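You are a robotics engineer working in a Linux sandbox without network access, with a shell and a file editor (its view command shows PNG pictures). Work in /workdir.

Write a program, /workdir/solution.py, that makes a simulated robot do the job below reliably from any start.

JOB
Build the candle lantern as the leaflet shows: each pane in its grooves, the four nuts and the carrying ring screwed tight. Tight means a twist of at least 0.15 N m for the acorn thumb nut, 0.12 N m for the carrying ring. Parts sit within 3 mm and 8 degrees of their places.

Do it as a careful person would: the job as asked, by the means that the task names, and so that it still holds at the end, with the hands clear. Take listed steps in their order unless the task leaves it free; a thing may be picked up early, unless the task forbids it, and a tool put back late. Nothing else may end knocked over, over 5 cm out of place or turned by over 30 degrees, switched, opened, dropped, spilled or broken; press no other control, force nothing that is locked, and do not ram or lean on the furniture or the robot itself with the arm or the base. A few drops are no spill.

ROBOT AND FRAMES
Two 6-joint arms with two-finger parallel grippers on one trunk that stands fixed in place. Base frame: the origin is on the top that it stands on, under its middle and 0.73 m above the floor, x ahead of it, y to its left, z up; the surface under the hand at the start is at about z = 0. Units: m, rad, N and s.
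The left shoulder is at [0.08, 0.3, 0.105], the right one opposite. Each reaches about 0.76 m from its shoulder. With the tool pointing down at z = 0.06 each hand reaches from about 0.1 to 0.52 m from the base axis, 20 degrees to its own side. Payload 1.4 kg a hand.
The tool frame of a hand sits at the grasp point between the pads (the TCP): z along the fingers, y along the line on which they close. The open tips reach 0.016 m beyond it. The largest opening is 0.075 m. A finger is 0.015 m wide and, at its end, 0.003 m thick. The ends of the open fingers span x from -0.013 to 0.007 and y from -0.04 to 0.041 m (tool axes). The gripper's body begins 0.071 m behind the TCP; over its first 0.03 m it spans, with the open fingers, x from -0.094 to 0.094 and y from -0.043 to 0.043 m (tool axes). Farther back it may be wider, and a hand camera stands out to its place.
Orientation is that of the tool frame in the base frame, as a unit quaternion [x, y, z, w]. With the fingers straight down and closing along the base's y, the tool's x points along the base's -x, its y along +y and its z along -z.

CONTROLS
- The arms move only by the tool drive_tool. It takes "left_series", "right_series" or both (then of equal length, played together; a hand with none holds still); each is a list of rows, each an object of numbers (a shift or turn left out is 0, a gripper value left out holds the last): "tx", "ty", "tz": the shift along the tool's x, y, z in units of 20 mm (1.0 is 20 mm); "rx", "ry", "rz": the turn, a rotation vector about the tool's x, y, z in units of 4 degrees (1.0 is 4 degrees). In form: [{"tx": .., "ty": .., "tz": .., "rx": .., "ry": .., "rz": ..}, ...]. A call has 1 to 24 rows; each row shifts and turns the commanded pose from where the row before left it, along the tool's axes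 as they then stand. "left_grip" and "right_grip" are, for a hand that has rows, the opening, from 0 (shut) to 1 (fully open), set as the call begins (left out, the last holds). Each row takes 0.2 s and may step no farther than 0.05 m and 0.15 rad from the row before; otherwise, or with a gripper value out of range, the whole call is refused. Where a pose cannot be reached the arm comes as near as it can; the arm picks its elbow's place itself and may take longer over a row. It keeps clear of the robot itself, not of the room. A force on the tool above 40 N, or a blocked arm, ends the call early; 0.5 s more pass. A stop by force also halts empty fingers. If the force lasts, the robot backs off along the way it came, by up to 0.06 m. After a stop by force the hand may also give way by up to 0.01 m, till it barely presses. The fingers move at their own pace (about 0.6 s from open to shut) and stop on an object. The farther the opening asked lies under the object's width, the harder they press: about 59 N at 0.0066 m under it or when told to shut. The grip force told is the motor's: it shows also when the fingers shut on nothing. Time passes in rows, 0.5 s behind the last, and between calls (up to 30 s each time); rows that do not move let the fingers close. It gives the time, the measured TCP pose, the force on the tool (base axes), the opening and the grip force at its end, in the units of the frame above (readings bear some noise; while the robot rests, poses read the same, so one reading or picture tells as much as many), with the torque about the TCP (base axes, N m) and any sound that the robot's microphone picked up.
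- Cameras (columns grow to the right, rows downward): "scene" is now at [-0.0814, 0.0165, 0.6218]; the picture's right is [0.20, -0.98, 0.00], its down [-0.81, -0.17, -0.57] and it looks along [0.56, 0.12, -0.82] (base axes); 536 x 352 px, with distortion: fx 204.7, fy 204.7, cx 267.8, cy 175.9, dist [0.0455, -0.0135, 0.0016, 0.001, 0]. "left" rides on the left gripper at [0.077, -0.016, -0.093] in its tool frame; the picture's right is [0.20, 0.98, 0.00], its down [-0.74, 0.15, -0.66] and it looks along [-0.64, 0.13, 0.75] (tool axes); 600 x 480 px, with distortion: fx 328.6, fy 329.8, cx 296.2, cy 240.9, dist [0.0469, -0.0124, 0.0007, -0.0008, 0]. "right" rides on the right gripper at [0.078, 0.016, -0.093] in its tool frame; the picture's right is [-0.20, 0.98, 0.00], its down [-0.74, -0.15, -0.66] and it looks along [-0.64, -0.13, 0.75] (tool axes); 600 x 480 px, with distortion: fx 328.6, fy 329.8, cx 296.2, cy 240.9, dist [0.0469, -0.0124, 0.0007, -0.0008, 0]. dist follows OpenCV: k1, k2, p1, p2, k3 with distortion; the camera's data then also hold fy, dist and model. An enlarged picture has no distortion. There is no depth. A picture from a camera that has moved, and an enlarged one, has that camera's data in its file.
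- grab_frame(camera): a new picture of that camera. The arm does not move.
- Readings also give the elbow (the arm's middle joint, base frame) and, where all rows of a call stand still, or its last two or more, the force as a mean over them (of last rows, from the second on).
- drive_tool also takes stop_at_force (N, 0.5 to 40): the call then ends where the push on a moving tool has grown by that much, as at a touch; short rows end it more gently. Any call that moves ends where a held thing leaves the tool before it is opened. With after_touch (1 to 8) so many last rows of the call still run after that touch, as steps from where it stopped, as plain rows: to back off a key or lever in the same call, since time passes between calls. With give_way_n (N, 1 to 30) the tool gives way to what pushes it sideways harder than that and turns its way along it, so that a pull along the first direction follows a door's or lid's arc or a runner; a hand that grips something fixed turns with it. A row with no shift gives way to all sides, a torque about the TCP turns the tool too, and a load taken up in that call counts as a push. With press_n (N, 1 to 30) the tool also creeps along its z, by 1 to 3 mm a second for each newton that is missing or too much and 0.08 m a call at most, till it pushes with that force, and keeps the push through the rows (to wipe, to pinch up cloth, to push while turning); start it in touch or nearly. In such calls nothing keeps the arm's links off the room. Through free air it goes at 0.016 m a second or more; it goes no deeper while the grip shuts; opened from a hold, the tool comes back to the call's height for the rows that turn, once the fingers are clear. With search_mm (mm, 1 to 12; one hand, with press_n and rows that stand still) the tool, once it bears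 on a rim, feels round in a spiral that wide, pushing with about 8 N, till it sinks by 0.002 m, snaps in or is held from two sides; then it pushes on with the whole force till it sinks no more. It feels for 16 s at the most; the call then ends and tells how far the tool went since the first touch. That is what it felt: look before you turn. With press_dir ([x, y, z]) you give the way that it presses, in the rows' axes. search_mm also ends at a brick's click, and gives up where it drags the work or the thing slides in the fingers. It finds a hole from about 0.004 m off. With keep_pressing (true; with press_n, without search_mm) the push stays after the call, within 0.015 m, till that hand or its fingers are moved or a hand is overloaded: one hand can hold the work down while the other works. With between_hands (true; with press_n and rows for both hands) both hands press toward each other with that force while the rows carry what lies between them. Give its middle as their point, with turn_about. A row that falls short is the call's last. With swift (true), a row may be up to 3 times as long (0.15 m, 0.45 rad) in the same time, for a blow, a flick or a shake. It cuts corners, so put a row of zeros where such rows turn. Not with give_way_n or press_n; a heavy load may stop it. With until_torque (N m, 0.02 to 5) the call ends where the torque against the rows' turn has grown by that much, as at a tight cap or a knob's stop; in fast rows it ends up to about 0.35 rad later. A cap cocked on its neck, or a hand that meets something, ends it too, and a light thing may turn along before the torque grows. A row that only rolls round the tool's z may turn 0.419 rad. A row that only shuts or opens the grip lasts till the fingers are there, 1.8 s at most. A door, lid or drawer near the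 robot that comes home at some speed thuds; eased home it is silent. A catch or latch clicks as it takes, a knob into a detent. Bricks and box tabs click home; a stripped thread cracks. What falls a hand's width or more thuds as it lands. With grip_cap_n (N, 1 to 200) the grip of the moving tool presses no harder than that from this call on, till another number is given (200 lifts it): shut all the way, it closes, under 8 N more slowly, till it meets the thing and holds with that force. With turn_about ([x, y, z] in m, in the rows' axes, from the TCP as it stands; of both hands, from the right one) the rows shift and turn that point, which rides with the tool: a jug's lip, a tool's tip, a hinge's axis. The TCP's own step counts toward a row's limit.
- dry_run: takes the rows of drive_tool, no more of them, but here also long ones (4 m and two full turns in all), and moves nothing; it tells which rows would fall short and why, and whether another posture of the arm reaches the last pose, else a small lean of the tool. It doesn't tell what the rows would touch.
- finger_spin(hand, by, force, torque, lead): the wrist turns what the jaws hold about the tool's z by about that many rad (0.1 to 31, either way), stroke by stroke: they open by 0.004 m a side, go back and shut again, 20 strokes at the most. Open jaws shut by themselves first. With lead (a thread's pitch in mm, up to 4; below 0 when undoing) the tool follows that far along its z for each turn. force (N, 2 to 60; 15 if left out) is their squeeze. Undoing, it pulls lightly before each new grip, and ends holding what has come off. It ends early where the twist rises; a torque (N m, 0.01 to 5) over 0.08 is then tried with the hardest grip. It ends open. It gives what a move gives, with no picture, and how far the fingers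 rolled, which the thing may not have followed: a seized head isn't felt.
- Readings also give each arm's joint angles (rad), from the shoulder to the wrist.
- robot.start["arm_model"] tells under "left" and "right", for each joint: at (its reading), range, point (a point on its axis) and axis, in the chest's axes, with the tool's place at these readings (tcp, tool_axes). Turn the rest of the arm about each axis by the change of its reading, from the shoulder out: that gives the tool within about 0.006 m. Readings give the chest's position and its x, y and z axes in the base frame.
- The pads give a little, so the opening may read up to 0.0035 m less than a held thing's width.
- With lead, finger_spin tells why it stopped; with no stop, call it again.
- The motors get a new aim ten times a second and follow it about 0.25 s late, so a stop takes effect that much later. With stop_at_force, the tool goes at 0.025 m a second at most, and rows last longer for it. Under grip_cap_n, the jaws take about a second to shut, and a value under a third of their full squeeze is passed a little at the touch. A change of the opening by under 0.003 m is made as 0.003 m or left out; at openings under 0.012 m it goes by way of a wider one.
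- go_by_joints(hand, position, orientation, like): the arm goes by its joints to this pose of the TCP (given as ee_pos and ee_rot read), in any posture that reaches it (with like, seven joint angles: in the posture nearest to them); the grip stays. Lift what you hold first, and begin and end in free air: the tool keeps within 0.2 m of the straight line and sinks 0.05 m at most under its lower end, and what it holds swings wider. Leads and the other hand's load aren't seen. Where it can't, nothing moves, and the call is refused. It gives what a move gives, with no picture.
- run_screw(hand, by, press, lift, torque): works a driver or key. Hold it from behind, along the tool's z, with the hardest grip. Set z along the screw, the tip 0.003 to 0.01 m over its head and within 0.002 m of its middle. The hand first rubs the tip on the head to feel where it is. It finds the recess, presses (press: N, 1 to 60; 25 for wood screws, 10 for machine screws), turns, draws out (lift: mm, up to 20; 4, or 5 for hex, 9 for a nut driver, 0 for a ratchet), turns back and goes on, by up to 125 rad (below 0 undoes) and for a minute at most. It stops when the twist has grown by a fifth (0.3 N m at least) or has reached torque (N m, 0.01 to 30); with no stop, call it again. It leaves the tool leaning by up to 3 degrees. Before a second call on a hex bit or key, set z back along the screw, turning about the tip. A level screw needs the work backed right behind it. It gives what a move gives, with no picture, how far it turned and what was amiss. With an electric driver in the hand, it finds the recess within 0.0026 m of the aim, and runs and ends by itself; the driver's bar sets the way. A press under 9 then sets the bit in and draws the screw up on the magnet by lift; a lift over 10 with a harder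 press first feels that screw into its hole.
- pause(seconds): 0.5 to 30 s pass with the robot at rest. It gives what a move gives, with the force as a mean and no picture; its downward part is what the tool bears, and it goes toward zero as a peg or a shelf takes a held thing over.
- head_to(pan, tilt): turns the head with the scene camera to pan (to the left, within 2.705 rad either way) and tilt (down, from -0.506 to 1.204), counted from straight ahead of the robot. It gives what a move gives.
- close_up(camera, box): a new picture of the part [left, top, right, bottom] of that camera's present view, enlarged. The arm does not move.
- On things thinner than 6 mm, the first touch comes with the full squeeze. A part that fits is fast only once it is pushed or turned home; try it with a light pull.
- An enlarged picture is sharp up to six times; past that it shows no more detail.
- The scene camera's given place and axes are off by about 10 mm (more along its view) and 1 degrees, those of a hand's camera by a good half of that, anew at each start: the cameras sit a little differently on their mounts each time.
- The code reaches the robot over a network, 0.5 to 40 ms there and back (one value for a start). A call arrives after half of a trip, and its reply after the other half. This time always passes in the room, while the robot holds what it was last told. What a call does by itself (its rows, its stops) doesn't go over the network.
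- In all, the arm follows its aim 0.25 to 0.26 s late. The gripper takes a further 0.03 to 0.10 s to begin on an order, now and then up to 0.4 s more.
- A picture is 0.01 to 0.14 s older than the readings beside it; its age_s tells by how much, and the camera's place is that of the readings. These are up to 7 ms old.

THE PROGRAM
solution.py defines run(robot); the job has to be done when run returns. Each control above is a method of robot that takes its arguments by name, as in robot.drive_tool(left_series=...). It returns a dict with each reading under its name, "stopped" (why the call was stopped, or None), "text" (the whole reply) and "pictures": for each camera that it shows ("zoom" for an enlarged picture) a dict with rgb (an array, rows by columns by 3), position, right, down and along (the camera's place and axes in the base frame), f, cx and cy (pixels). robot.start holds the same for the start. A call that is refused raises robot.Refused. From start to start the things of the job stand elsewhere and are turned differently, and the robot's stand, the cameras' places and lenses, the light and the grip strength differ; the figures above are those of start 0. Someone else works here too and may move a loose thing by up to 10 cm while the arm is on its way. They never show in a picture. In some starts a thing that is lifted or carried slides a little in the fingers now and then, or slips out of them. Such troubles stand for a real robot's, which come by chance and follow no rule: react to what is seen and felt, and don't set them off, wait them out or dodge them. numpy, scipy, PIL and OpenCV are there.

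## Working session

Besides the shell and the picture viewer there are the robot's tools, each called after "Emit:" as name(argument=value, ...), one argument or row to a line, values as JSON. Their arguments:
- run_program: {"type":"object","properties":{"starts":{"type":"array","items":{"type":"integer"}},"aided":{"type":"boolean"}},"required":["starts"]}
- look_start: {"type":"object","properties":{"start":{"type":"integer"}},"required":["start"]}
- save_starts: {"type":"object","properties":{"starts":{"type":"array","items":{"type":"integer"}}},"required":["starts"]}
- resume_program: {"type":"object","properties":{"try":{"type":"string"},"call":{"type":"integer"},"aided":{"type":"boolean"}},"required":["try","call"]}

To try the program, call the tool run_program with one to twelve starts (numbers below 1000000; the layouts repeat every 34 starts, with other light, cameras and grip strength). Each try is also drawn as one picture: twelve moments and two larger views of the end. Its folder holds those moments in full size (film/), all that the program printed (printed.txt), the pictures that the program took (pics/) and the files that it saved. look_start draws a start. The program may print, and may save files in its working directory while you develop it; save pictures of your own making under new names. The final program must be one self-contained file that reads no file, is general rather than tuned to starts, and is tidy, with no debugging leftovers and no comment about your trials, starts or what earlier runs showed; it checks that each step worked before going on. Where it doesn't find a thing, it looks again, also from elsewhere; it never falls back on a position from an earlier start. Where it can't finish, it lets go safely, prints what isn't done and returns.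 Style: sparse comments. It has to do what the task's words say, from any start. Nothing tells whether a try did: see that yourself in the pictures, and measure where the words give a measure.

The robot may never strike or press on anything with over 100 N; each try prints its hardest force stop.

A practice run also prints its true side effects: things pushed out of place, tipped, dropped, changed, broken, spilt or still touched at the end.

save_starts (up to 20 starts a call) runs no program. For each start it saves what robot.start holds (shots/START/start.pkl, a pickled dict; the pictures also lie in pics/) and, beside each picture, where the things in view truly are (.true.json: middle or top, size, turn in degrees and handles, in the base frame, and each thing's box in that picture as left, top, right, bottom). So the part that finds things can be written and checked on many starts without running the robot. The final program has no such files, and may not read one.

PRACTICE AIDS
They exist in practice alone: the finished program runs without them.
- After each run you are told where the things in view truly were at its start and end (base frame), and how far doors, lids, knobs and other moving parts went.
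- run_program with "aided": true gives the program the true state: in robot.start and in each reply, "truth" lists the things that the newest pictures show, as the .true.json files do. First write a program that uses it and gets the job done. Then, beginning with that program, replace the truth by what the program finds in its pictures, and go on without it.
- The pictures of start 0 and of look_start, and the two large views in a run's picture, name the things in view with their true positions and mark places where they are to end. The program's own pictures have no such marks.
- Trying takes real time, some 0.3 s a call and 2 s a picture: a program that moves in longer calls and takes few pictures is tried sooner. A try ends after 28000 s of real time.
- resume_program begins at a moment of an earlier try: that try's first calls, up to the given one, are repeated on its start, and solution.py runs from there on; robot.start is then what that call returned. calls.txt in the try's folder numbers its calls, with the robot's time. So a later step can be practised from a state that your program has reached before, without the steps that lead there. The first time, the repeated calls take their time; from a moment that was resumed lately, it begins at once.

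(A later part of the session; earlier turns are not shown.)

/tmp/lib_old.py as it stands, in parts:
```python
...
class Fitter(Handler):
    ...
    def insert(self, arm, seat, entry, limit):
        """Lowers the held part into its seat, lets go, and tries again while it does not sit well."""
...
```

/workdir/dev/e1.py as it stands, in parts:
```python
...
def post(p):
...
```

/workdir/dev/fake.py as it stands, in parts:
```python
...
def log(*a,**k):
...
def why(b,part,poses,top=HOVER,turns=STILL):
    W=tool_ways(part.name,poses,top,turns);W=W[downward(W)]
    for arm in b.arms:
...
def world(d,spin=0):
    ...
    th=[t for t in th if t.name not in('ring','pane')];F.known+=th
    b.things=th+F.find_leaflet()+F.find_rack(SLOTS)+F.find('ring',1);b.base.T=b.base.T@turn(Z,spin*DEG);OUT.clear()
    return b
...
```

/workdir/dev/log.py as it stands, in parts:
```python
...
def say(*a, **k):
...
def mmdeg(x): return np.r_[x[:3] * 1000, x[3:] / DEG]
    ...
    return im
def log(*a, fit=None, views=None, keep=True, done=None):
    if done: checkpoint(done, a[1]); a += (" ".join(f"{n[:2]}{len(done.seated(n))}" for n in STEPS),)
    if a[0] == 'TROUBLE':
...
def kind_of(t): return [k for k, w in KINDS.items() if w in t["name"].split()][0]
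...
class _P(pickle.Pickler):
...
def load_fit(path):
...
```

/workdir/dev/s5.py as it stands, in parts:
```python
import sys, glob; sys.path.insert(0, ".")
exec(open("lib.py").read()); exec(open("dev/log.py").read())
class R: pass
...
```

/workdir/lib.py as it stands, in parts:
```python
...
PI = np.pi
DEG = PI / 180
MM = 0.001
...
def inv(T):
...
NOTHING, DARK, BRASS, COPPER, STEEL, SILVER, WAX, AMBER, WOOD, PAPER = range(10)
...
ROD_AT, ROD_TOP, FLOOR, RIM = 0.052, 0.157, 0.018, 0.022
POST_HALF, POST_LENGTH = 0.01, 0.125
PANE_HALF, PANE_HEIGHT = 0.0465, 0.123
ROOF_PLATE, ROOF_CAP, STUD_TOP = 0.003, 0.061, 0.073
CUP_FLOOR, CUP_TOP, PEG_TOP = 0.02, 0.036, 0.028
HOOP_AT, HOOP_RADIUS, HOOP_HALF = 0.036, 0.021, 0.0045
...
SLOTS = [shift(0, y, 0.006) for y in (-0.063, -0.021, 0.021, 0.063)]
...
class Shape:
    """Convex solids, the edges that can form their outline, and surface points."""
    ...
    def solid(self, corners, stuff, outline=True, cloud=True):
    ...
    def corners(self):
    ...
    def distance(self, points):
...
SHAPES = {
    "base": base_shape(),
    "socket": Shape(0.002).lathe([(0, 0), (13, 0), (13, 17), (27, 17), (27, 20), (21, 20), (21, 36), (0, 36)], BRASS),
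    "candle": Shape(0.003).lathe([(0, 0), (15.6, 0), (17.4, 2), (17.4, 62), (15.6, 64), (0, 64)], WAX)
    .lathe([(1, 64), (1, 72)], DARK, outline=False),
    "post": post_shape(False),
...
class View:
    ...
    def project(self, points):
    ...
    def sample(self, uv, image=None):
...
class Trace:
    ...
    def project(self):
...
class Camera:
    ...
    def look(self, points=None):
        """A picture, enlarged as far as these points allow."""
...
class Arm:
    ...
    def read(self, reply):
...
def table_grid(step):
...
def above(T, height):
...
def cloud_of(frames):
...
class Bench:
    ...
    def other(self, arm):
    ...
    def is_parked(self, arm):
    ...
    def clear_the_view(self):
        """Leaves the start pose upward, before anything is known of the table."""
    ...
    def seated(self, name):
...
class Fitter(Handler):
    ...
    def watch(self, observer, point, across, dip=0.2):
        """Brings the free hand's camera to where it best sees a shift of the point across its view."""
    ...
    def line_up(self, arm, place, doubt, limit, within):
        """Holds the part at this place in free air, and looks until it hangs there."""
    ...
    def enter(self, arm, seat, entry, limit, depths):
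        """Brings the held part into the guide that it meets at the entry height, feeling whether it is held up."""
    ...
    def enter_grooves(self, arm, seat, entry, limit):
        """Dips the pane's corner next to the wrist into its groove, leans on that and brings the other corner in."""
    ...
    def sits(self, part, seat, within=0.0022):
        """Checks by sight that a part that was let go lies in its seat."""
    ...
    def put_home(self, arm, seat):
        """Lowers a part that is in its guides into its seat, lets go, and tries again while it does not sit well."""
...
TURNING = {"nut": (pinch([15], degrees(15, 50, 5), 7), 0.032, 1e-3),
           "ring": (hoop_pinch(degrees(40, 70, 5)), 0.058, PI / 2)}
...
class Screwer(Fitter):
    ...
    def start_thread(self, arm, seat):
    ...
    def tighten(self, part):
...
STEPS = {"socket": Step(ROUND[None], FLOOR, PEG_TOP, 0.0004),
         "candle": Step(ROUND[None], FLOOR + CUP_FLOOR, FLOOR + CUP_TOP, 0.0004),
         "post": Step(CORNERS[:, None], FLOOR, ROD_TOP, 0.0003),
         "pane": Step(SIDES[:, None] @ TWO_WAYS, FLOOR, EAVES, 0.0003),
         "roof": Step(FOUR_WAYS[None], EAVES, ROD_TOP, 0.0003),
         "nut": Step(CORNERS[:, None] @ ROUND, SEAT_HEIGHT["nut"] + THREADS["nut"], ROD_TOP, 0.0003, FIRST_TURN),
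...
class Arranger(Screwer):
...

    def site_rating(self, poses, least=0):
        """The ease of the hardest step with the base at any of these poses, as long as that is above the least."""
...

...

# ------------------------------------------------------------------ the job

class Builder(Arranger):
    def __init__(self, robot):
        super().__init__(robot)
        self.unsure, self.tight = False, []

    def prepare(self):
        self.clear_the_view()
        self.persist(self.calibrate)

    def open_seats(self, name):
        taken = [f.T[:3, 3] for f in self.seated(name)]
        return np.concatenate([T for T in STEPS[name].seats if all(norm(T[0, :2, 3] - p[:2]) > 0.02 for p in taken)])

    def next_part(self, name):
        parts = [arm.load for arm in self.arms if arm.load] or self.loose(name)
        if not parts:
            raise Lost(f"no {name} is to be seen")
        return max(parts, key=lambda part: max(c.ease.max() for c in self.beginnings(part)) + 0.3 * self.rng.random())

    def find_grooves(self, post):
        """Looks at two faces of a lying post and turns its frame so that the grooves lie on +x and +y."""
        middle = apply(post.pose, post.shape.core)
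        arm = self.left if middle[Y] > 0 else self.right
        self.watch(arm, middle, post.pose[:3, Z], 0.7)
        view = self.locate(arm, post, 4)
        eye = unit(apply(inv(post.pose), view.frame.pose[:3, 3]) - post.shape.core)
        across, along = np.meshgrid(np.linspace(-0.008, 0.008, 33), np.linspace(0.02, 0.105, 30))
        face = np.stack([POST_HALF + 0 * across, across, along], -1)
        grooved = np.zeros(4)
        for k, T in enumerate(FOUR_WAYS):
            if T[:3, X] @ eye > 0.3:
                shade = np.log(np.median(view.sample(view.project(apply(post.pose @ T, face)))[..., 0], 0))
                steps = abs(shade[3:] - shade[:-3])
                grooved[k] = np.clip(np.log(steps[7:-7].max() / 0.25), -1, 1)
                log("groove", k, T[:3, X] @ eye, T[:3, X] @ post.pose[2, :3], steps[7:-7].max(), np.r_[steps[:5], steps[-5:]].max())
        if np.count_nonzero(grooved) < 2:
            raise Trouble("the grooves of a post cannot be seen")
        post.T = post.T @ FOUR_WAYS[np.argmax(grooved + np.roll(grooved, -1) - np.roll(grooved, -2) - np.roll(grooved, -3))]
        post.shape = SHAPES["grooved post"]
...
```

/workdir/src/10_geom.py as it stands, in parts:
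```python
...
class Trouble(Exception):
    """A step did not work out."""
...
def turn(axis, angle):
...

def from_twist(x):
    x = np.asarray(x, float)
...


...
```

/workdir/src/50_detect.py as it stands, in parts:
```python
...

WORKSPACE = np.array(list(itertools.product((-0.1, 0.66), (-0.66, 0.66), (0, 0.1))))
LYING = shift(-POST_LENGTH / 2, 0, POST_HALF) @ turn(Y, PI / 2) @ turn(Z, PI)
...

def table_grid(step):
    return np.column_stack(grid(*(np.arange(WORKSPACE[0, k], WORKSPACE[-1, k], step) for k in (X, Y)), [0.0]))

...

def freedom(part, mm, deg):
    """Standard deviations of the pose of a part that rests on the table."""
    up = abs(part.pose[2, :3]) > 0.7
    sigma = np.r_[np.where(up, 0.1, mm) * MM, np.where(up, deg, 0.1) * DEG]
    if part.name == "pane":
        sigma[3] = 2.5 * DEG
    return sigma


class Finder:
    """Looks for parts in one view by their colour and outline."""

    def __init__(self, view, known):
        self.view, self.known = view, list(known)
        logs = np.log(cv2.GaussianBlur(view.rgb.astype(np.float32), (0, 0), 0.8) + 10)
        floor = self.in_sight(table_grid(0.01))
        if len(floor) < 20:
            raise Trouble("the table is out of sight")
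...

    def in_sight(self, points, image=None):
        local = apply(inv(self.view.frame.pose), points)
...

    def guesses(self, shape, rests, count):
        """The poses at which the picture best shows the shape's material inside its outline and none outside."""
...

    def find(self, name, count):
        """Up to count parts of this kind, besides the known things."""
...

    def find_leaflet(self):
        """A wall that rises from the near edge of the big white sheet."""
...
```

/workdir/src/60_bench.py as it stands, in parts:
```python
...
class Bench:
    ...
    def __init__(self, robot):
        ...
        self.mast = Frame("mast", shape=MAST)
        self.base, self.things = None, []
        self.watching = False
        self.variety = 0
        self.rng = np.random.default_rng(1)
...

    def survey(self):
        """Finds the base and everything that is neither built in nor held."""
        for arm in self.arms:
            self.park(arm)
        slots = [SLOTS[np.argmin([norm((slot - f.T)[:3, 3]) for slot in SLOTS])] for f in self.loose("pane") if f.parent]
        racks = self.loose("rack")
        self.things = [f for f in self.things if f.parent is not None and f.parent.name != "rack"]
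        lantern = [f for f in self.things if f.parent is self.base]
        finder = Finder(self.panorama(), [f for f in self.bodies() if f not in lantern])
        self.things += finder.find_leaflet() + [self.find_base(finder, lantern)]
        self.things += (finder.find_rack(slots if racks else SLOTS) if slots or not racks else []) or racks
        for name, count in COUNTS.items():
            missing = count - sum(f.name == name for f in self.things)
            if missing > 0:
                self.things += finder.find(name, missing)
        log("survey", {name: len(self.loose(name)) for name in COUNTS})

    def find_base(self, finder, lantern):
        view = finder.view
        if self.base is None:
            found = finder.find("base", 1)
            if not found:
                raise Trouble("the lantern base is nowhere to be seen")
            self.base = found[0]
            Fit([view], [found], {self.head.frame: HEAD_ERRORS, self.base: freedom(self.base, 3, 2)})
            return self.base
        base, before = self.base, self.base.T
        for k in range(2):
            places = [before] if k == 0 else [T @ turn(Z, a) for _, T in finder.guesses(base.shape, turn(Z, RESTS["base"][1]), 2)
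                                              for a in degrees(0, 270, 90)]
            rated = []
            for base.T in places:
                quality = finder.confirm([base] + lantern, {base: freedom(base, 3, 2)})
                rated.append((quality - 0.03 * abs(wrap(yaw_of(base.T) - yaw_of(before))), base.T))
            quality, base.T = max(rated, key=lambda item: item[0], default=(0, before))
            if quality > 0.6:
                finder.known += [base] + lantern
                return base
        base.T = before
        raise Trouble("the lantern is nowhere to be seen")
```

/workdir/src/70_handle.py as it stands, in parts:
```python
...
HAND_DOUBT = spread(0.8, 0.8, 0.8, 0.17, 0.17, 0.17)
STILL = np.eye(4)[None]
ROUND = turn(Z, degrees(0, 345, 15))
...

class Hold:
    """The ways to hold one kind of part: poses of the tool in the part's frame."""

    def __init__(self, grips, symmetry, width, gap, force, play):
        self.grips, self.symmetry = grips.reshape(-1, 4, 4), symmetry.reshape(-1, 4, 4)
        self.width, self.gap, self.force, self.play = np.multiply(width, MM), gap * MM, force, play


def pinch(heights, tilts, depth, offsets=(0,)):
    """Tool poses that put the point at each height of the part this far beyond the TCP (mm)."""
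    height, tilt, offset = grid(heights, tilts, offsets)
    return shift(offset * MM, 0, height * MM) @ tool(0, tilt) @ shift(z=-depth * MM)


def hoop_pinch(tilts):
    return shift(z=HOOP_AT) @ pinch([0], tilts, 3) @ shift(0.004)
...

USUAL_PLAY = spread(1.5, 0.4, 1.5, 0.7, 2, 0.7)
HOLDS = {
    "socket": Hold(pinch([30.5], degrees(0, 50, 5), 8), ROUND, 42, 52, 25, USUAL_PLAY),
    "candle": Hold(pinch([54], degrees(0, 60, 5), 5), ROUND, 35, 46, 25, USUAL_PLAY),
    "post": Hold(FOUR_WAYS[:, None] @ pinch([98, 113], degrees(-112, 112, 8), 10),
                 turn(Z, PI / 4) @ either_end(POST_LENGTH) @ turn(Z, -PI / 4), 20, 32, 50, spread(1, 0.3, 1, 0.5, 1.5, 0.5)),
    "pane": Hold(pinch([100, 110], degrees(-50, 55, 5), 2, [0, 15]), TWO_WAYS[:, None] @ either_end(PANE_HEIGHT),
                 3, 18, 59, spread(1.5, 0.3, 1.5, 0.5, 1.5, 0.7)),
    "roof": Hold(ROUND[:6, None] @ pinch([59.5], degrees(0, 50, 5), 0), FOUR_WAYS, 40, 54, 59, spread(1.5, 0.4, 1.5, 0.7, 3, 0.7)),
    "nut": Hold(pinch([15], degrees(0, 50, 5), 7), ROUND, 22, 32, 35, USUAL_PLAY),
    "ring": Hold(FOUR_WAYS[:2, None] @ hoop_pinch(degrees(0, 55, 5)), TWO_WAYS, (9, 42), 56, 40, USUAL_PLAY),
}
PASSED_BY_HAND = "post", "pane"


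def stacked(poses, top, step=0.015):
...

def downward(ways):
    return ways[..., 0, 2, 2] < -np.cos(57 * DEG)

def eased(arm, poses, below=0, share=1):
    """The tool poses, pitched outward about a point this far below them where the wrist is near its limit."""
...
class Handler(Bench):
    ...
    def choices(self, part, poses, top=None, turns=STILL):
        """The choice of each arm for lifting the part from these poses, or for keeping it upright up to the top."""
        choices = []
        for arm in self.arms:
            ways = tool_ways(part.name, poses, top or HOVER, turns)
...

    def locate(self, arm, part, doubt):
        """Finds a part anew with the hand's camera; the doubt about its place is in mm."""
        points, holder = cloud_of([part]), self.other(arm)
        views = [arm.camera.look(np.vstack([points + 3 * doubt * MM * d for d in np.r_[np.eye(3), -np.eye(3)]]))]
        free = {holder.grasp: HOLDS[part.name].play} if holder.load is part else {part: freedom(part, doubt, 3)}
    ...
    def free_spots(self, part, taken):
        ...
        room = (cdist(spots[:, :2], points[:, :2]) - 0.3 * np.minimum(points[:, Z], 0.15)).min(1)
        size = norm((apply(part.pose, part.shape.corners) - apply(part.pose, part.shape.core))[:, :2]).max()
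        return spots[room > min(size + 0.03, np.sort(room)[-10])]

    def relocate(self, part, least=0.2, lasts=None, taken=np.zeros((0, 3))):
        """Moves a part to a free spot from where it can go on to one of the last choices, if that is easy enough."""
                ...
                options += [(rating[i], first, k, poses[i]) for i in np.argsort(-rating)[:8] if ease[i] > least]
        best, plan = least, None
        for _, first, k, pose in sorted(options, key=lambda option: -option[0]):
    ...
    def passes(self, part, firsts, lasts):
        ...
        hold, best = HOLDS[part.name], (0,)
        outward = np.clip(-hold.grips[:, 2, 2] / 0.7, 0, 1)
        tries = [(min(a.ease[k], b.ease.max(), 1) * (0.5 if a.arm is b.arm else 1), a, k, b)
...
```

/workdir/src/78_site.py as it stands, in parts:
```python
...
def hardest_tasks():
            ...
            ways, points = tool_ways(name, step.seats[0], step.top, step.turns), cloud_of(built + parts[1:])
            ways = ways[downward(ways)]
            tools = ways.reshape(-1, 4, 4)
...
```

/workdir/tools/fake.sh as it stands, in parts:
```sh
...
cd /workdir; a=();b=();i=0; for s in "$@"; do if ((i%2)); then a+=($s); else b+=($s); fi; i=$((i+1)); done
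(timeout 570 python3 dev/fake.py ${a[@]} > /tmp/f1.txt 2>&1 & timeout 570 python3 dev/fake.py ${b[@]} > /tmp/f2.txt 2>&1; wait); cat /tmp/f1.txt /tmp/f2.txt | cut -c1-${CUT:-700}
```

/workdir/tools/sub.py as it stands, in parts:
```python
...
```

```bash
cd /workdir && cat > /tmp/e2.py <<'EOF'
import sys; sys.path.insert(0, "/workdir/tools")
from sub import *
f = "src/50_detect.py"
between(f, "WORKSPACE =", "def table_grid", '''def toppled(name, *angles):
    turns = turn(X, np.array(angles) * DEG)
    return shift(z=-apply(turns, SHAPES[name].corners)[..., Z].min(1)) @ turns


WORKSPACE = np.array(list(itertools.product((-0.1, 0.66), (-0.66, 0.66), (0, 0.1))))
STILL = np.eye(4)[None]
ROUND = turn(Z, degrees(0, 345, 15))
FOUR_WAYS = ROUND[::6]
TWO_WAYS = ROUND[::12]
COUNTS = {"roof": 1, "pane": 4, "post": 4, "socket": 1, "candle": 1, "ring": 1, "nut": 4}
# How each thing stands on the table, in all the turns that change its look, and how small parts lie after a fall.
RESTS = {"base": turn(Z, degrees(0, 85, 5)), "roof": turn(Z, degrees(0, 85, 5)), "rack": turn(Z, degrees(0, 355, 5)),
         "post": turn(Z, degrees(-90, 85, 5)) @ shift(-POST_LENGTH / 2, 0, POST_HALF) @ turn(Y, PI / 2) @ turn(Z, PI),
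         "socket": STILL, "candle": STILL, "nut": STILL, "ring": ROUND[:12]}
TOPPLED = {"socket": toppled("socket", 50.5), "candle": toppled("candle", 90),
           "nut": toppled("nut", 90, 121), "ring": toppled("ring", 100.5)}
# How a pane comes to rest over its slot: straight, cocked, or leaning on a neighbour.
FALLEN = np.r_[STILL, shift(z=0.012) @ turn(Y, degrees(-16, 16, 32)), shift(z=0.021) @ turn(X, degrees(-24, 24, 48))]
IN_SLOT = spread(0.7, 0.4, 0.1, 2.5, 0.2, 0.3)


''')
between(f, "def freedom(", "class Finder", '''def freedom(part, mm, deg):
    """The twists by which the pose of a resting part may be off."""
    if part.name == "pane":
        return spread(mm, mm, 0.1, 2.5, 0.1, deg) if part.parent else spread(mm, mm, mm, deg, deg, deg)
    return np.kron(np.eye(2), part.pose[:3, :3].T) * spread(mm, mm, 0.1, 0.1, 0.1, deg)


def centre(part):
    return apply(part.pose, part.shape.core)


def empty_slots(rack, panes):
    slots = rack.pose @ np.array(SLOTS)
    return slots[[all(norm(centre(f) - apply(T, f.shape.core)) > 0.02 for f in panes) for T in slots]]


''')
between(f, "    def in_sight(", "    def guesses(", '''    def shows(self, points, image=None):
        """Which points are in plain view, and bright in the image if one is given."""
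        local = apply(inv(self.view.frame.pose), points)
        uv = self.view.pixel(local)
        keep = (local[:, 2] > 0.04) & self.view.inside(uv)
        if image is not None:
            keep[keep] = image[tuple(np.rint(uv[keep]).astype(int).T[::-1])] > 0.35
        points, solids = points[keep], Solids(self.known, self.known, None)
        first = [solids.cast(self.eye, part)[0] for part in np.array_split(points, len(points) // 1500 + 1)]
        keep[keep] = np.concatenate(first) > norm(points - self.eye)
        return keep

    def in_sight(self, points, image=None):
        return points[self.shows(points, image)]

''')
between(f, "    def find(self", "    def find_leaflet", '''    def is_new(self, part):
        """Whether the part lies apart from all known things."""
        return all(norm(centre(f) - centre(part)) > 0.018 and f.shape.distance(apply(inv(f.pose), centre(part))) > 0.003
                   for f in self.known)

    def adopt(self, parts, count):
        """Makes the first parts known that are new, so many at most."""
        first = len(self.known)
        for part in parts:
            if len(self.known) < first + count and self.is_new(part):
                self.known.append(part)
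        return self.known[first:]

    def find(self, name, count, fallen=False):
        """Up to count parts of this kind, besides the known things."""
        shape, rated = SHAPES[name], []
        for k, rests in enumerate([RESTS[name]] + [ROUND @ T for T in TOPPLED.get(name, ()) if fallen]):
            for (score, T), flip in itertools.product(self.guesses(shape, rests, count + 3), TWO_WAYS if k else STILL):
                middle = shift(*apply(T, shape.core))
                part = Frame(name, middle @ flip @ inv(middle) @ T, shape=shape)
                quality = self.confirm([part], {part: freedom(part, 3, 10 if k else 4)})
                log("guess", name, k, score, quality, centre(part)[:2], yaw_of(part.T) / DEG)
                if quality > 0.5 and score + quality > 1.15:
                    rated.append((0.5 * score + quality - 0.03 * bool(k), part))
        return self.adopt([part for _, part in sorted(rated, key=lambda item: -item[0])], count)

    def find_rack(self, slots, earlier):
        """The rack, by the panes that stand in these slots, and those panes."""
        loaded = Shape()
        for T in slots:
            loaded.solid(apply(T, SHAPES["pane"].corners), AMBER, cloud=False)
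        loaded.solid(SHAPES["rack"].corners, WOOD, False, False)
        best, found = 0, []
        for score, T in [(0.45, f.T) for f in earlier] + (self.guesses(loaded, RESTS["rack"], 3) if slots else []):
            rack = Frame("rack", T, shape=SHAPES["rack"])
            panes = [Frame("pane", slot, rack, SHAPES["pane"]) for slot in slots]
            quality = self.confirm([rack] + panes, {rack: freedom(rack, 4, 3), **{pane: IN_SLOT for pane in panes}})
            log("guess", "rack", score, quality, rack.T[:2, 3])
            if score + quality > 1 and quality > best:
                best, found = quality, [rack] + panes
        self.known += found
        return found

    def find_fallen_panes(self, count):
        panes, rated = [f for f in self.known if f.name == "pane"], []
        for rack in [f for f in self.known if f.name == "rack"]:
            for T in (empty_slots(rack, panes)[:, None] @ FALLEN).reshape(-1, 4, 4):
                pane = Frame("pane", T, shape=SHAPES["pane"])
                rated.append((self.confirm([pane], {pane: spread(5, 2, 2, 3, 2.5, 1.5)}), pane))
                log("guess", "pane", rated[-1][0], mmdeg(to_twist(inv(rack.pose) @ T)), mmdeg(to_twist(inv(rack.pose) @ pane.T)))
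        return self.adopt([pane for quality, pane in sorted(rated, key=lambda item: -item[0]) if quality > 0.5], count)

''')

f = "src/60_bench.py"
sub(f, '''        self.base, self.things = None, []
''', '''        self.base, self.things = None, []
        self.lost = {}
''')
between(f, "    def survey(self):", None, '''    def survey(self):
        """Finds the base and everything that is neither built in nor held. What is not seen stays as last seen."""
        for arm in self.arms:
            self.park(arm)
        slots = [SLOTS[np.argmin([norm((slot - f.T)[:3, 3]) for slot in SLOTS])] for f in self.loose("pane") if f.parent]
        racks, leaflets = self.loose("rack"), self.loose("leaflet")
        earlier = [f for f in self.things if f in self.loose(f.name)]
        things = [f for f in self.things if f not in earlier]
        finder = Finder(self.panorama(), [f for f in self.bodies() if f not in earlier and f.parent is not self.base])
        things += (finder.find_leaflet() or leaflets) + [self.find_base(finder)]
        things += finder.find_rack(slots if racks else SLOTS, racks) or finder.adopt(racks, 1)
        for name, count in COUNTS.items():
            missing = count - sum(f.name == name for f in things)
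            if missing > 0:
                found = finder.find_fallen_panes(missing) if name == "pane" else finder.find(name, missing, name in self.lost)
                unseen = [f for f in earlier if f.name == name and f is not self.lost.get(name)]
                unseen.sort(key=lambda f: finder.shows(centre(f)[None])[0])
                things += found + finder.adopt(unseen, missing - len(found))
        self.things = things
        log("survey", {name: len(self.loose(name)) for name in COUNTS})

    def find_base(self, finder):
        if self.base is None:
            found = finder.find("base", 1)
            if not found:
                raise Trouble("the lantern base is nowhere to be seen")
            self.base = found[0]
            Fit([finder.view], [found], {self.head.frame: HEAD_ERRORS, self.base: freedom(self.base, 3, 2)})
            return self.base
        base, before = self.base, self.base.T
        lantern = [base] + [f for f in self.things if f.parent is base]
        for wide in (False, True):
            places = [before]
            if wide:
                places = list(before @ turn(Z, degrees(-40, 40, 10)))
                places += [T @ quarter for _, T in finder.guesses(base.shape, RESTS["base"], 2) for quarter in FOUR_WAYS]
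            rated = []
            for base.T in places:
                quality = finder.confirm(lantern, {base: freedom(base, 3 + 3 * wide, 2 + 2 * wide)})
                rated.append((quality - 0.03 * abs(wrap(yaw_of(base.T) - yaw_of(before))), base.T))
            quality, base.T = max(rated, key=lambda item: item[0])
            log("base", wide, quality, mmdeg(to_twist(inv(before) @ base.T)))
            if quality > (0.5 if wide else 0.65):
                finder.known += lantern
                return base
        base.T = before
        raise Trouble("the lantern is nowhere to be seen")
''')

f = "src/70_handle.py"
between(f, "STILL = np.eye", "class Hold:", "\n\n")
between(f, "class Hold:", "def pinch(", '''class Hold:
    """The ways to hold one kind of part: poses of the tool in the part's frame. Spare grips serve after a fall."""

    def __init__(self, grips, symmetry, width, gap, force, play, spare=()):
        grips, spare = np.reshape(grips, (-1, 4, 4)), np.reshape(spare, (-1, 4, 4))
        self.grips, self.usual = np.r_[grips, spare], np.arange(len(grips) + len(spare)) < len(grips)
        self.symmetry = symmetry.reshape(-1, 4, 4)
        self.width, self.gap, self.force, self.play = np.multiply(width, MM), gap * MM, force, play

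    def allows(self, ways, fallen=False):
        """Which of these ways of the tool, one for each grip, point downward enough."""
        return np.where(self.usual, 57 * DEG, 80 * DEG * fallen) > np.arccos(np.clip(-ways[..., 0, 2, 2], -1, 1))


''')
between(f, "USUAL_PLAY =", "PASSED_BY_HAND", '''USUAL_PLAY = spread(1.5, 0.4, 1.5, 0.7, 2, 0.7)
ACROSS = np.array([58, 74, 90, 108, -90]) * DEG
HOLDS = {
    "socket": Hold(pinch([30.5], degrees(0, 50, 5), 8), ROUND, 42, 52, 25, USUAL_PLAY, pinch([30.5], degrees(-50, -35, 15), 8)),
    "candle": Hold(pinch([54], degrees(0, 55, 5), 5), ROUND, 35, 46, 25, USUAL_PLAY, pinch([48], ACROSS, 6)),
    "post": Hold(FOUR_WAYS[:, None] @ pinch([98, 113], degrees(-112, 112, 8), 10),
                 turn(Z, PI / 4) @ either_end(POST_LENGTH) @ turn(Z, -PI / 4), 20, 32, 50, spread(1, 0.3, 1, 0.5, 1.5, 0.5)),
    "pane": Hold(pinch([100, 110], degrees(-50, 55, 5), 2, [0, 15]), TWO_WAYS[:, None] @ either_end(PANE_HEIGHT),
                 3, 18, 59, spread(1.5, 0.3, 1.5, 0.5, 1.5, 0.7), pinch([65, 80], degrees(-60, -40, 10), 2, [38])),
    "roof": Hold(ROUND[:6, None] @ pinch([59.5], degrees(0, 50, 5), 0), FOUR_WAYS, 40, 54, 59, spread(1.5, 0.4, 1.5, 0.7, 3, 0.7)),
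    "nut": Hold(pinch([15], degrees(0, 50, 5), 7), ROUND, 22, 32, 35, USUAL_PLAY, pinch([14], ACROSS, 9.5)),
    "ring": Hold(FOUR_WAYS[:2, None] @ hoop_pinch(degrees(0, 55, 5)), TWO_WAYS, (9, 42), 56, 40, USUAL_PLAY,
                 turn(Z, PI / 2) @ pinch([36], ACROSS, 11.5)),
}
''')
between(f, "def downward(", "def eased(", "")
between(f, "        choices = []\n", "    def locate(", '''        hold, choices = HOLDS[part.name], []
        for arm in self.arms:
            ways = tool_ways(part.name, poses, top or HOVER, turns)
            if not top:
                ways[:, :, -1] = eased(arm, ways[:, :, -1])
            ease, allowed = np.zeros(ways.shape[:2]), hold.allows(ways, part.name in self.lost)
            ease[allowed] = self.ease(arm, ways[allowed], hold.gap, [part])
            ease *= np.where(hold.usual, 1, 0.4) ** ramp(ease, 0.3, 1.5)
            choices.append(Choice(arm, ease * (1 - self.variety * self.rng.random(ease.shape) * (ease > 0.4)), poses))
        return choices

''')
sub(f, "size = norm((apply(part.pose, part.shape.corners) - apply(part.pose, part.shape.core))[:, :2]).max()", "size = norm((apply(part.pose, part.shape.corners) - centre(part))[:, :2]).max()")
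between(f, "    def relocate(", "        best, plan = least, None", '''    def resting_poses(self, part, grip, spots):
        """Some poses in which a part can be set down with this grip."""
        if part.name == "pane":
            slots = empty_slots(self.loose("rack")[0], self.loose("pane"))
            return (slots[:, None] @ HOLDS["pane"].symmetry).reshape(-1, 4, 4)
        rests = [RESTS[part.name][0]] + [T for T in TOPPLED.get(part.name, ()) if part.name in self.lost][:1]
        rests = [max(T @ ROUND, key=lambda rest: -(rest @ grip)[2, 2]) for T in rests]
        rests = [shift(*-apply(T, part.shape.core)[:2]) @ T for T in rests]
        x, y, _ = self.rng.choice(spots, 200).T
        return flat(x, y, self.rng.uniform(-PI, PI, len(x))) @ self.rng.choice(rests, len(x))

    def relocate(self, part, least=0.2, lasts=None, taken=np.zeros((0, 3))):
        """Moves a part to a free spot from where it can go on to one of the last choices, if that is easy enough."""
        hold, spots, options = HOLDS[part.name], self.free_spots(part, taken), []
        for first in self.beginnings(part):
            for k in np.argsort(-first.ease)[:min(3, np.sum(first.ease > least))]:
                poses = self.resting_poses(part, hold.grips[k], spots)
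                ease = self.ease(first.arm, stacked(poses @ hold.grips[k], HOVER, 0.025), hold.gap, [part])
                rating = np.minimum(ease, min(first.ease[k], 1)) - 0.6 * norm((poses[:, :2, 3] - (0.3, 0)) * (1, 0.5))
                rating += 0.4 * poses[:, 2, 2]
                options += [(rating[i], first, k, poses[i]) for i in np.argsort(-rating)[:8] if ease[i] > least]
''')
sub(f, "outward = np.clip(-hold.grips[:, 2, 2] / 0.7, 0, 1)", "outward = np.clip(-hold.grips[:, 2, 2] / 0.7, 0, 1) * hold.usual")
sub("src/78_site.py", "ways = ways[downward(ways)]", "ways = ways[HOLDS[name].allows(ways)]")
sub("dev/fake.py", "W=W[downward(W)]", "W=W[HOLDS[part.name].allows(W,part.name in b.lost)]")
sub("dev/fake.py", "F.find_rack(SLOTS)", "F.find_rack(SLOTS,[])")
EOF
python3 /tmp/e2.py; grep -n "LYING\|RESTS\|downward" src/*.py dev/lay.py dev/fake.py
```

```text
src/50_detect.py:15:RESTS = {"base": turn(Z, degrees(0, 85, 5)), "roof": turn(Z, degrees(0, 85, 5)), "rack": turn(Z, degrees(0, 355, 5)),
src/50_detect.py:150:        for k, rests in enumerate([RESTS[name]] + [ROUND @ T for T in TOPPLED.get(name, ()) if fallen]):
src/50_detect.py:167:        for score, T in [(0.45, f.T) for f in earlier] + (self.guesses(loaded, RESTS["rack"], 3) if slots else []):
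src/60_bench.py:285:                places += [T @ quarter for _, T in finder.guesses(base.shape, RESTS["base"], 2) for quarter in FOUR_WAYS]
src/70_handle.py:17:        """Which of these ways of the tool, one for each grip, point downward enough."""
src/70_handle.py:214:        rests = [RESTS[part.name][0]] + [T for T in TOPPLED.get(part.name, ()) if part.name in self.lost][:1]
```

```bash
cd /workdir && cat > /tmp/e3.py <<'EOF'
import sys; sys.path.insert(0, "/workdir/tools")
from sub import *
sub("src/70_handle.py", "ease *= np.where(hold.usual, 1, 0.4) ** ramp(ease, 0.3, 1.5)", "ease = np.where(hold.usual, ease, np.minimum(ease, 0.4 + 0.1 * ease))")
open("/workdir/src/79_scout.py", "w").write('''# ------------------------------------------------------------- close looks

class Scout(Arranger):
    """Looks at parts on the table, and for them, with the hand cameras."""

    def peer(self, point, across=np.zeros(3)):
        """Brings the camera of the nearer hand over a point."""
        arm = self.left if point[Y] > 0 else self.right
        if norm(self.other(arm).hand.pose[:3, 3] - point) < 0.25:
            self.park(self.other(arm))
        self.watch(arm, point, across, 0.7)
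        return arm

    def find_grooves(self, post):
        """Looks at two faces of a lying post and turns its frame so that the grooves lie on +x and +y."""
        view = self.locate(self.peer(centre(post), post.pose[:3, Z]), post, 4)
        eye = unit(apply(inv(post.pose), view.frame.pose[:3, 3]) - post.shape.core)
        across, along = np.meshgrid(np.linspace(-0.008, 0.008, 33), np.linspace(0.02, 0.105, 30))
        face = np.stack([POST_HALF + 0 * across, across, along], -1)
        grooved = np.zeros(4)
        for k, T in enumerate(FOUR_WAYS):
            if T[:3, X] @ eye > 0.3:
                shade = np.log(np.median(view.sample(view.project(apply(post.pose @ T, face)))[..., 0], 0))
                steps = abs(shade[3:] - shade[:-3])
                grooved[k] = np.clip(np.log(steps[7:-7].max() / 0.25), -1, 1)
                log("groove", k, T[:3, X] @ eye, T[:3, X] @ post.pose[2, :3], steps[7:-7].max(), np.r_[steps[:5], steps[-5:]].max())
        if np.count_nonzero(grooved) < 2:
            raise Trouble("the grooves of a post cannot be seen")
        post.T = post.T @ FOUR_WAYS[np.argmax(grooved + np.roll(grooved, -1) - np.roll(grooved, -2) - np.roll(grooved, -3))]
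        post.shape = SHAPES["grooved post"]
        log("grooves", grooved)

    def examine(self, part):
        """Finds out how a part lies that may have toppled."""
        arm = self.peer(centre(part), part.pose[:3, Z] * [1, 1, 0])
        view = arm.camera.look(around(centre(part), 0.055))
        log("examine", part.name, dump=(view, self.bodies(), part))
        for found in Finder(view, [f for f in self.bodies() if f is not part]).find(part.name, 1, True):
            part.T = found.T
        if part.name == "candle" and lean_of(part.T) > 1:
            ends = part.T @ either_end(CANDLE_HEIGHT)
            wicks = apply(ends, [(0, 0, CANDLE_HEIGHT + h) for h in (0.003, 0.004, 0.005, 0.006)])
            shades = [view.sample(view.project(around(wick, 0.001))[None])[..., 0].min() for wick in wicks]
            part.T = ends[np.argmin(shades)]
            log("wick", shades)
        log("examined", part.name, centre(part), lean_of(part.T) / DEG)

    def check_seat(self, part):
        """Looks whether a part that was lost over a seat has come to rest in it."""
        seats = self.open_seats(part.name)
        off = to_twist(inv(self.base.pose @ seats) @ part.pose)
        k = norm(off * (1, 1, 0, 0.02, 0.02, 0.02)).argmin()
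        if norm(off[k, :2]) < 0.02:
            part.parent, part.T = self.base, seats[k]
            self.peer(apply(part.pose, part.shape.corners.max(0) * [0, 0, 1]))
            with contextlib.suppress(Lost):
                if not self.sits(part, seats[k]):
                    part.attach(None)

    def search(self, name):
        """Looks all over the table for a part that the scene camera does not show, first where it may be hidden."""
        spots = table_grid(0.02) + [0, 0, 0.012]
        spots = spots[(abs(spots[:, X] - 0.32) < 0.26) & (abs(spots[:, Y]) < 0.55)]
        spots = spots[np.min([f.shape.distance(apply(inv(f.pose), spots)) for f in self.bodies()], 0) > 0.008]
        last = self.lost.get(name, self.base).pose[:3, 3]
        costs = norm((spots - last)[:, :2]) * np.where(Finder(self.head.take(), self.bodies()).shows(spots), 3, 1)
        for _ in range(10):
            spot = spots[costs.argmin()]
            finder = Finder(self.peer(spot).camera.take(), self.bodies())
            found = finder.find_fallen_panes(1) if name == "pane" else finder.find(name, 1, True)
            log("search", name, spot, [centre(f) for f in found], dump=(finder.view, self.bodies(), None))
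            if found:
                self.things += found
                return found
            costs += norm(spots - spot) < np.where(finder.shows(spots), 0.12, 0.04)
        raise Trouble(f"no {name} is to be seen")
''')
sub("src/10_geom.py", "def from_twist(", '''def around(points, distance):
    """The points, shifted both ways along each axis."""
    return np.vstack([points + distance * d for d in np.r_[np.eye(3), -np.eye(3)]])


def from_twist(''')
sub("src/70_handle.py", "np.vstack([points + 3 * doubt * MM * d for d in np.r_[np.eye(3), -np.eye(3)]])", "around(points, 3 * doubt * MM)")
sub("src/20_shapes.py", "CUP_FLOOR, CUP_TOP, PEG_TOP = 0.02, 0.036, 0.028", "CUP_FLOOR, CUP_TOP, PEG_TOP, CANDLE_HEIGHT = 0.02, 0.036, 0.028, 0.064")
sub("src/78_site.py", '''    def site_rating(''', '''    def open_seats(self, name):
        taken = [f.T[:3, 3] for f in self.seated(name)]
        return np.concatenate([T for T in STEPS[name].seats if all(norm(T[0, :2, 3] - p[:2]) > 0.02 for p in taken)])

    def site_rating(''')
open("/workdir/src/80_job.py", "w").write('''# ------------------------------------------------------------------ the job

class Builder(Scout):
    def __init__(self, robot):
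        super().__init__(robot)
        self.tight = []

    @property
    def troubles(self):
        return Trouble, ValueError, self.robot.Refused

    def held(self):
        return [arm.load for arm in self.arms if arm.load]

    def next_part(self, name):
        parts = self.held() or self.loose(name) or self.search(name)
        part = max(parts, key=lambda part: max(c.ease.max() for c in self.beginnings(part)) + 0.3 * self.rng.random()
                   + (part.parent is None))
        if part.shape is SHAPES["post"]:
            self.find_grooves(part)
        elif name in TOPPLED and name in self.lost and part.parent is None:
            self.examine(part)
        return part

    def build_in(self, name):
        part, step = self.next_part(name), STEPS[name]
        arm, seat = self.fetch(part, self.open_seats(name), step.top, step.turns)
        self.watching = False
        deep = step.top - step.entry > 0.05
        if name == "pane":
            seat = self.enter_grooves(arm, seat, step.entry, step.limit)
        else:
            if deep:
                self.line_up(arm, above(seat, step.top), 2, 0.001, 0.004)
            self.enter(arm, seat, step.entry, step.limit, step.depths)
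        if name in TURNING:
            self.start_thread(arm, seat)
        else:
            self.put_home(arm, seat)
        if deep:
            self.rise(arm, step.top - HOVER)

    def lift_clear(self):
        for arm in self.arms:
            lowest = cloud_of(arm.fingers + [arm.load] * bool(arm.load))[:, Z].min()
            if lowest < ROD_TOP + 0.02 and arm.hand.pose[2, Z] < -0.15 and not self.is_parked(arm):
                self.rise(arm, ROD_TOP + 0.02 - lowest, 0.25)

    def recover(self, trouble, afresh):
        """Gets the hands clear and looks at everything anew; to begin afresh, it first sets down what it holds."""
        lost = isinstance(trouble, Lost) and trouble.part.parent is None and trouble.part.name in STEPS
        self.lift_clear()
        if lost and trouble.part in self.things:
            self.check_seat(trouble.part)
        for part in self.held() * afresh:
            self.relocate(part)
            self.lost[part.name] = part
        self.survey()

    def persist(self, action, *arguments):
        """Tries an action several times, in varied ways and with a new look at everything after each trouble."""
        last = None
        for attempt in range(8):
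            self.variety = 0.5 * bool(attempt)
            try:
                if last:
                    self.recover(last, attempt % 3 == 0)
                action(*arguments)
                log("done", action.__name__, done=self)
                return
            except self.troubles as trouble:
                log("TROUBLE", trouble, trouble=trouble)
                last = trouble
                if isinstance(trouble, Lost):
                    self.lost[trouble.part.name] = trouble.part
        raise last

    def finished(self, name):
        return [f for f in self.seated(name) if name not in TURNING or f in self.tight]

    def advance(self, name):
        """Builds in one more part of this kind, or tightens one."""
        slack_parts = [f for f in self.seated(name) if f not in self.finished(name)]
        if slack_parts:
            self.tighten(slack_parts[0])
            self.tight.append(slack_parts[0])
        elif len(self.seated(name)) < COUNTS[name]:
            self.build_in(name)

    def prepare(self):
        self.clear_the_view()
        self.persist(self.calibrate)

    def build(self):
        if not self.seated("socket"):
            self.persist(self.place_base)
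        for name in STEPS:
            if name == "post" and not self.seated(name):
                self.persist(self.make_room, self.base.T[None])
            while len(self.finished(name)) < COUNTS[name]:
                self.persist(self.advance, name)
        for arm in self.arms:
            self.persist(self.park, arm)

    def give_up(self, trouble):
        """Sets down what the hands hold, takes them away and tells what is not done."""
        for action in [self.lift_clear] + [functools.partial(self.relocate, part) for part in self.held()] + [
                functools.partial(self.park, arm) for arm in self.arms]:
            with contextlib.suppress(*self.troubles):
                action()
        left = {name: COUNTS[name] - len(self.finished(name)) for name in STEPS}
        print(f"Stopped: {trouble}. Not done:", ", ".join(f"{count} x {name}" for name, count in left.items() if count))


def run(robot):
    builder = Builder(robot)
    try:
        builder.prepare()
        builder.build()
    except builder.troubles as trouble:
        builder.give_up(trouble)
''')
sub("dev/log.py", "def log(*a, fit=None, views=None, keep=True, done=None):\n", '''def log(*a, fit=None, views=None, keep=True, done=None, dump=None, trouble=None):
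    if dump:
        with open(f"V{NLOG[0] + 1:04d}.pkl", "wb") as f: _P(f).dump(dump)
    if trouble is not None and not isinstance(trouble, Trouble):
        import traceback; say(''.join(traceback.format_exception(trouble)))
''')
EOF
python3 /tmp/e3.py; ./build.sh dev/log.py dev/r3.py; cat > dev/t1.py <<'EOF'
import sys, glob; sys.path.insert(0, ".")
exec(open("lib.py").read()); exec(open("dev/log.py").read())
class R: pass
ROBOT[0] = R()
V = "-v" in sys.argv
def log(*a, **k):
    if V and a[0] == "guess" and a[1] in sys.argv: print("     ", *[round(float(x), 2) if isinstance(x, (float, np.floating)) else x for x in a[1:]])
def kind_of_safe(t):
    try: return None if "rack" in t["name"] else kind_of(t)
    except IndexError: return None
for s in [a for a in sys.argv[1:] if a.isdigit()] or (0, 2, 3, 5, 9, 10):
    b, view, truth = load_fit(f"runs/041_start{s}/drop.pkl")
    b.lost = {n: None for n in TOPPLED}
    b.things = [f for f in b.things if f.name not in ("pane", "nut", "ring", "candle", "socket")]
    b.park = lambda a: None; b.panorama = lambda: view
    t0 = time.process_time(); b.survey()
    print("start", s, round(time.process_time() - t0, 1), {n: len(b.loose(n)) for n in COUNTS})
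    for t in truth:
        n = kind_of_safe(t)
        if n in ("pane", "nut", "ring", "candle", "socket") and b.loose(n):
            mid = lambda f: apply(f.pose, (f.shape.corners.min(0) + f.shape.corners.max(0)) / 2)
            f = min(b.loose(n), key=lambda f: norm(mid(f) - t["centre"]))
            print("  ", n, "tilt", t["tilt"], "->", round(lean_of(f.pose) / DEG), np.round((mid(f) - t["centre"]) * 1000).astype(int), end=";")
    print()
EOF
python3 dev/t1.py
```

```text
start 0 14.8 {'roof': 1, 'pane': 4, 'post': 4, 'socket': 1, 'candle': 1, 'ring': 1, 'nut': 4}
   socket tilt 0 -> 0 [ 2 -3  0];   candle tilt 90 -> 90 [ 0 -4 -1];   pane tilt 5 -> 4 [ 0 -1 -1];   pane tilt 5 -> 4 [ 1 -1  0];   pane tilt 1 -> 0 [-1 -2 -4];   pane tilt 3 -> 2 [ 0 -2 -1];   nut tilt 0 -> 0 [ 2  0 -1];   nut tilt 90 -> 121 [ 0 -3  1];   nut tilt 0 -> 0 [ 3 -3 -1];   nut tilt 0 -> 0 [ 1 -3  0];
start 2 13.3 {'roof': 1, 'pane': 4, 'post': 4, 'socket': 1, 'candle': 1, 'ring': 1, 'nut': 4}
   socket tilt 50 -> 50 [-4  1 -1];   candle tilt 90 -> 90 [ 1 -1 -1];   pane tilt 16 -> 16 [-2 -2  0];   pane tilt 5 -> 5 [-1 -2  0];   pane tilt 5 -> 5 [-3  0 -2];   pane tilt 1 -> 2 [-1 -2 -1];   nut tilt 90 -> 90 [-4 -2  0];   nut tilt 0 -> 0 [-4 -2 -1];   nut tilt 90 -> 90 [-2  0  0];   nut tilt 90 -> 90 [-3 -3  0];
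start 3 11.6 {'roof': 1, 'pane': 4, 'post': 4, 'socket': 1, 'candle': 1, 'ring': 1, 'nut': 4}
   socket tilt 50 -> 51 [ 9  2 -1];   candle tilt 90 -> 90 [ 6  5 -1];   pane tilt 5 -> 5 [9 3 1];   pane tilt 0 -> 1 [11  2 -2];   pane tilt 5 -> 5 [12  1 11];   pane tilt 24 -> 24 [11  2 -1];   nut tilt 0 -> 121 [ 5  3 -3];   nut tilt 0 -> 0 [11  2  0];   nut tilt 90 -> 90 [10  2  0];   nut tilt 0 -> 0 [10  1 -1];
start 5 11.5 {'roof': 1, 'pane': 4, 'post': 4, 'socket': 1, 'candle': 1, 'ring': 1, 'nut': 4}
   socket tilt 0 -> 0 [1 1 0];   candle tilt 90 -> 90 [-2 -3 -1];   pane tilt 0 -> 0 [1 1 0];   pane tilt 5 -> 5 [ 5 -3  4];   pane tilt 25 -> 25 [-1  3  2];   pane tilt 2 -> 2 [ 1  2 -1];   nut tilt 0 -> 0 [-1  1 -1];   nut tilt 0 -> 0 [1 2 0];   nut tilt 0 -> 0 [ 1  1 -1];   nut tilt 90 -> 90 [1 1 0];
start 9 10.8 {'roof': 1, 'pane': 4, 'post': 4, 'socket': 1, 'candle': 1, 'ring': 1, 'nut': 4}
   socket tilt 0 -> 0 [6 2 0];   candle tilt 90 -> 90 [ 8 -1 -1];   pane tilt 3 -> 4 [2 0 1];   pane tilt 5 -> 5 [1 0 0];   pane tilt 3 -> 10 [-4  5 11];   pane tilt 3 -> 3 [2 0 1];   nut tilt 90 -> 90 [ 3 -1  0];   nut tilt 90 -> 90 [3 1 0];   nut tilt 0 -> 0 [ 3  0 -1];   nut tilt 0 -> 0 [ 4 -1 -1];
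start 10 12.3 {'roof': 1, 'pane': 4, 'post': 4, 'socket': 1, 'candle': 1, 'ring': 1, 'nut': 4}
   socket tilt 50 -> 50 [-4  0 -1];   candle tilt 90 -> 90 [-11   2  -1];   pane tilt 4 -> 6 [-10  -2   0];   pane tilt 3 -> 6 [ 14 -24   3];   pane tilt 4 -> 6 [-13   0   3];   pane tilt 4 -> 2 [-8 -3 -1];   nut tilt 90 -> 90 [-8 -3  0];   nut tilt 120 -> 121 [-6 -1  0];   nut tilt 0 -> 0 [-7 -4  0];   nut tilt 90 -> 90 [-7 -1  0];
```

```bash
cd /workdir && python3 dev/t1.py -v pane rack 10 | cut -c1-150 | awk '$2>0.45 || $1!="pane"'
```

```text
      rack 0.45 0.63 [ 0.43 -0.31]
      pane 0.87 [  0. -63.   6.   0.   0.   0.] [  1.67 -62.57   6.18   5.75   0.82   0.23]
      pane 0.58 [ -0. -63.  27. -24.   0.   0.] [  0.81 -61.13  30.3  -30.17   2.96   1.45]
      pane 0.82 [ -0. -63.  27.  24.  -0.   0.] [  0.81 -57.8   26.72  16.4    2.78   1.46]
      pane 0.64 [ -0. -21.   6.   0.   0.   0.] [  0.62 -20.     3.15  -1.93   0.14  -0.62]
      pane 0.63 [ -0. -21.  27.  24.  -0.   0.] [  0.97 -22.29  26.3   28.7    1.5    0.55]
      pane 0.69 [-0. 21.  6.  0.  0.  0.] [ 2.05 19.56  8.57  6.21  1.43  0.84]
      pane 0.52 [-0. 21. 27. 24. -0.  0.] [ 2.08 21.16 26.94 25.14  2.36  1.27]
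      pane 0.82 [ 0. 63.  6.  0.  0.  0.] [ 2.78 62.49  4.73  2.4  -0.14 -0.6 ]
      pane 0.67 [-0. 63. 27. 24. -0.  0.] [ 2.97 61.47 26.79 29.14  1.09  0.23]
start 10 12.4 {'roof': 1, 'pane': 4, 'post': 4, 'socket': 1, 'candle': 1, 'ring': 1, 'nut': 4}
   socket tilt 50 -> 50 [-4  0 -1];   candle tilt 90 -> 90 [-11   2  -1];   pane tilt 4 -> 6 [-10  -2   0];   pane tilt 3 -> 6 [ 14 -24   3];   pane t
```

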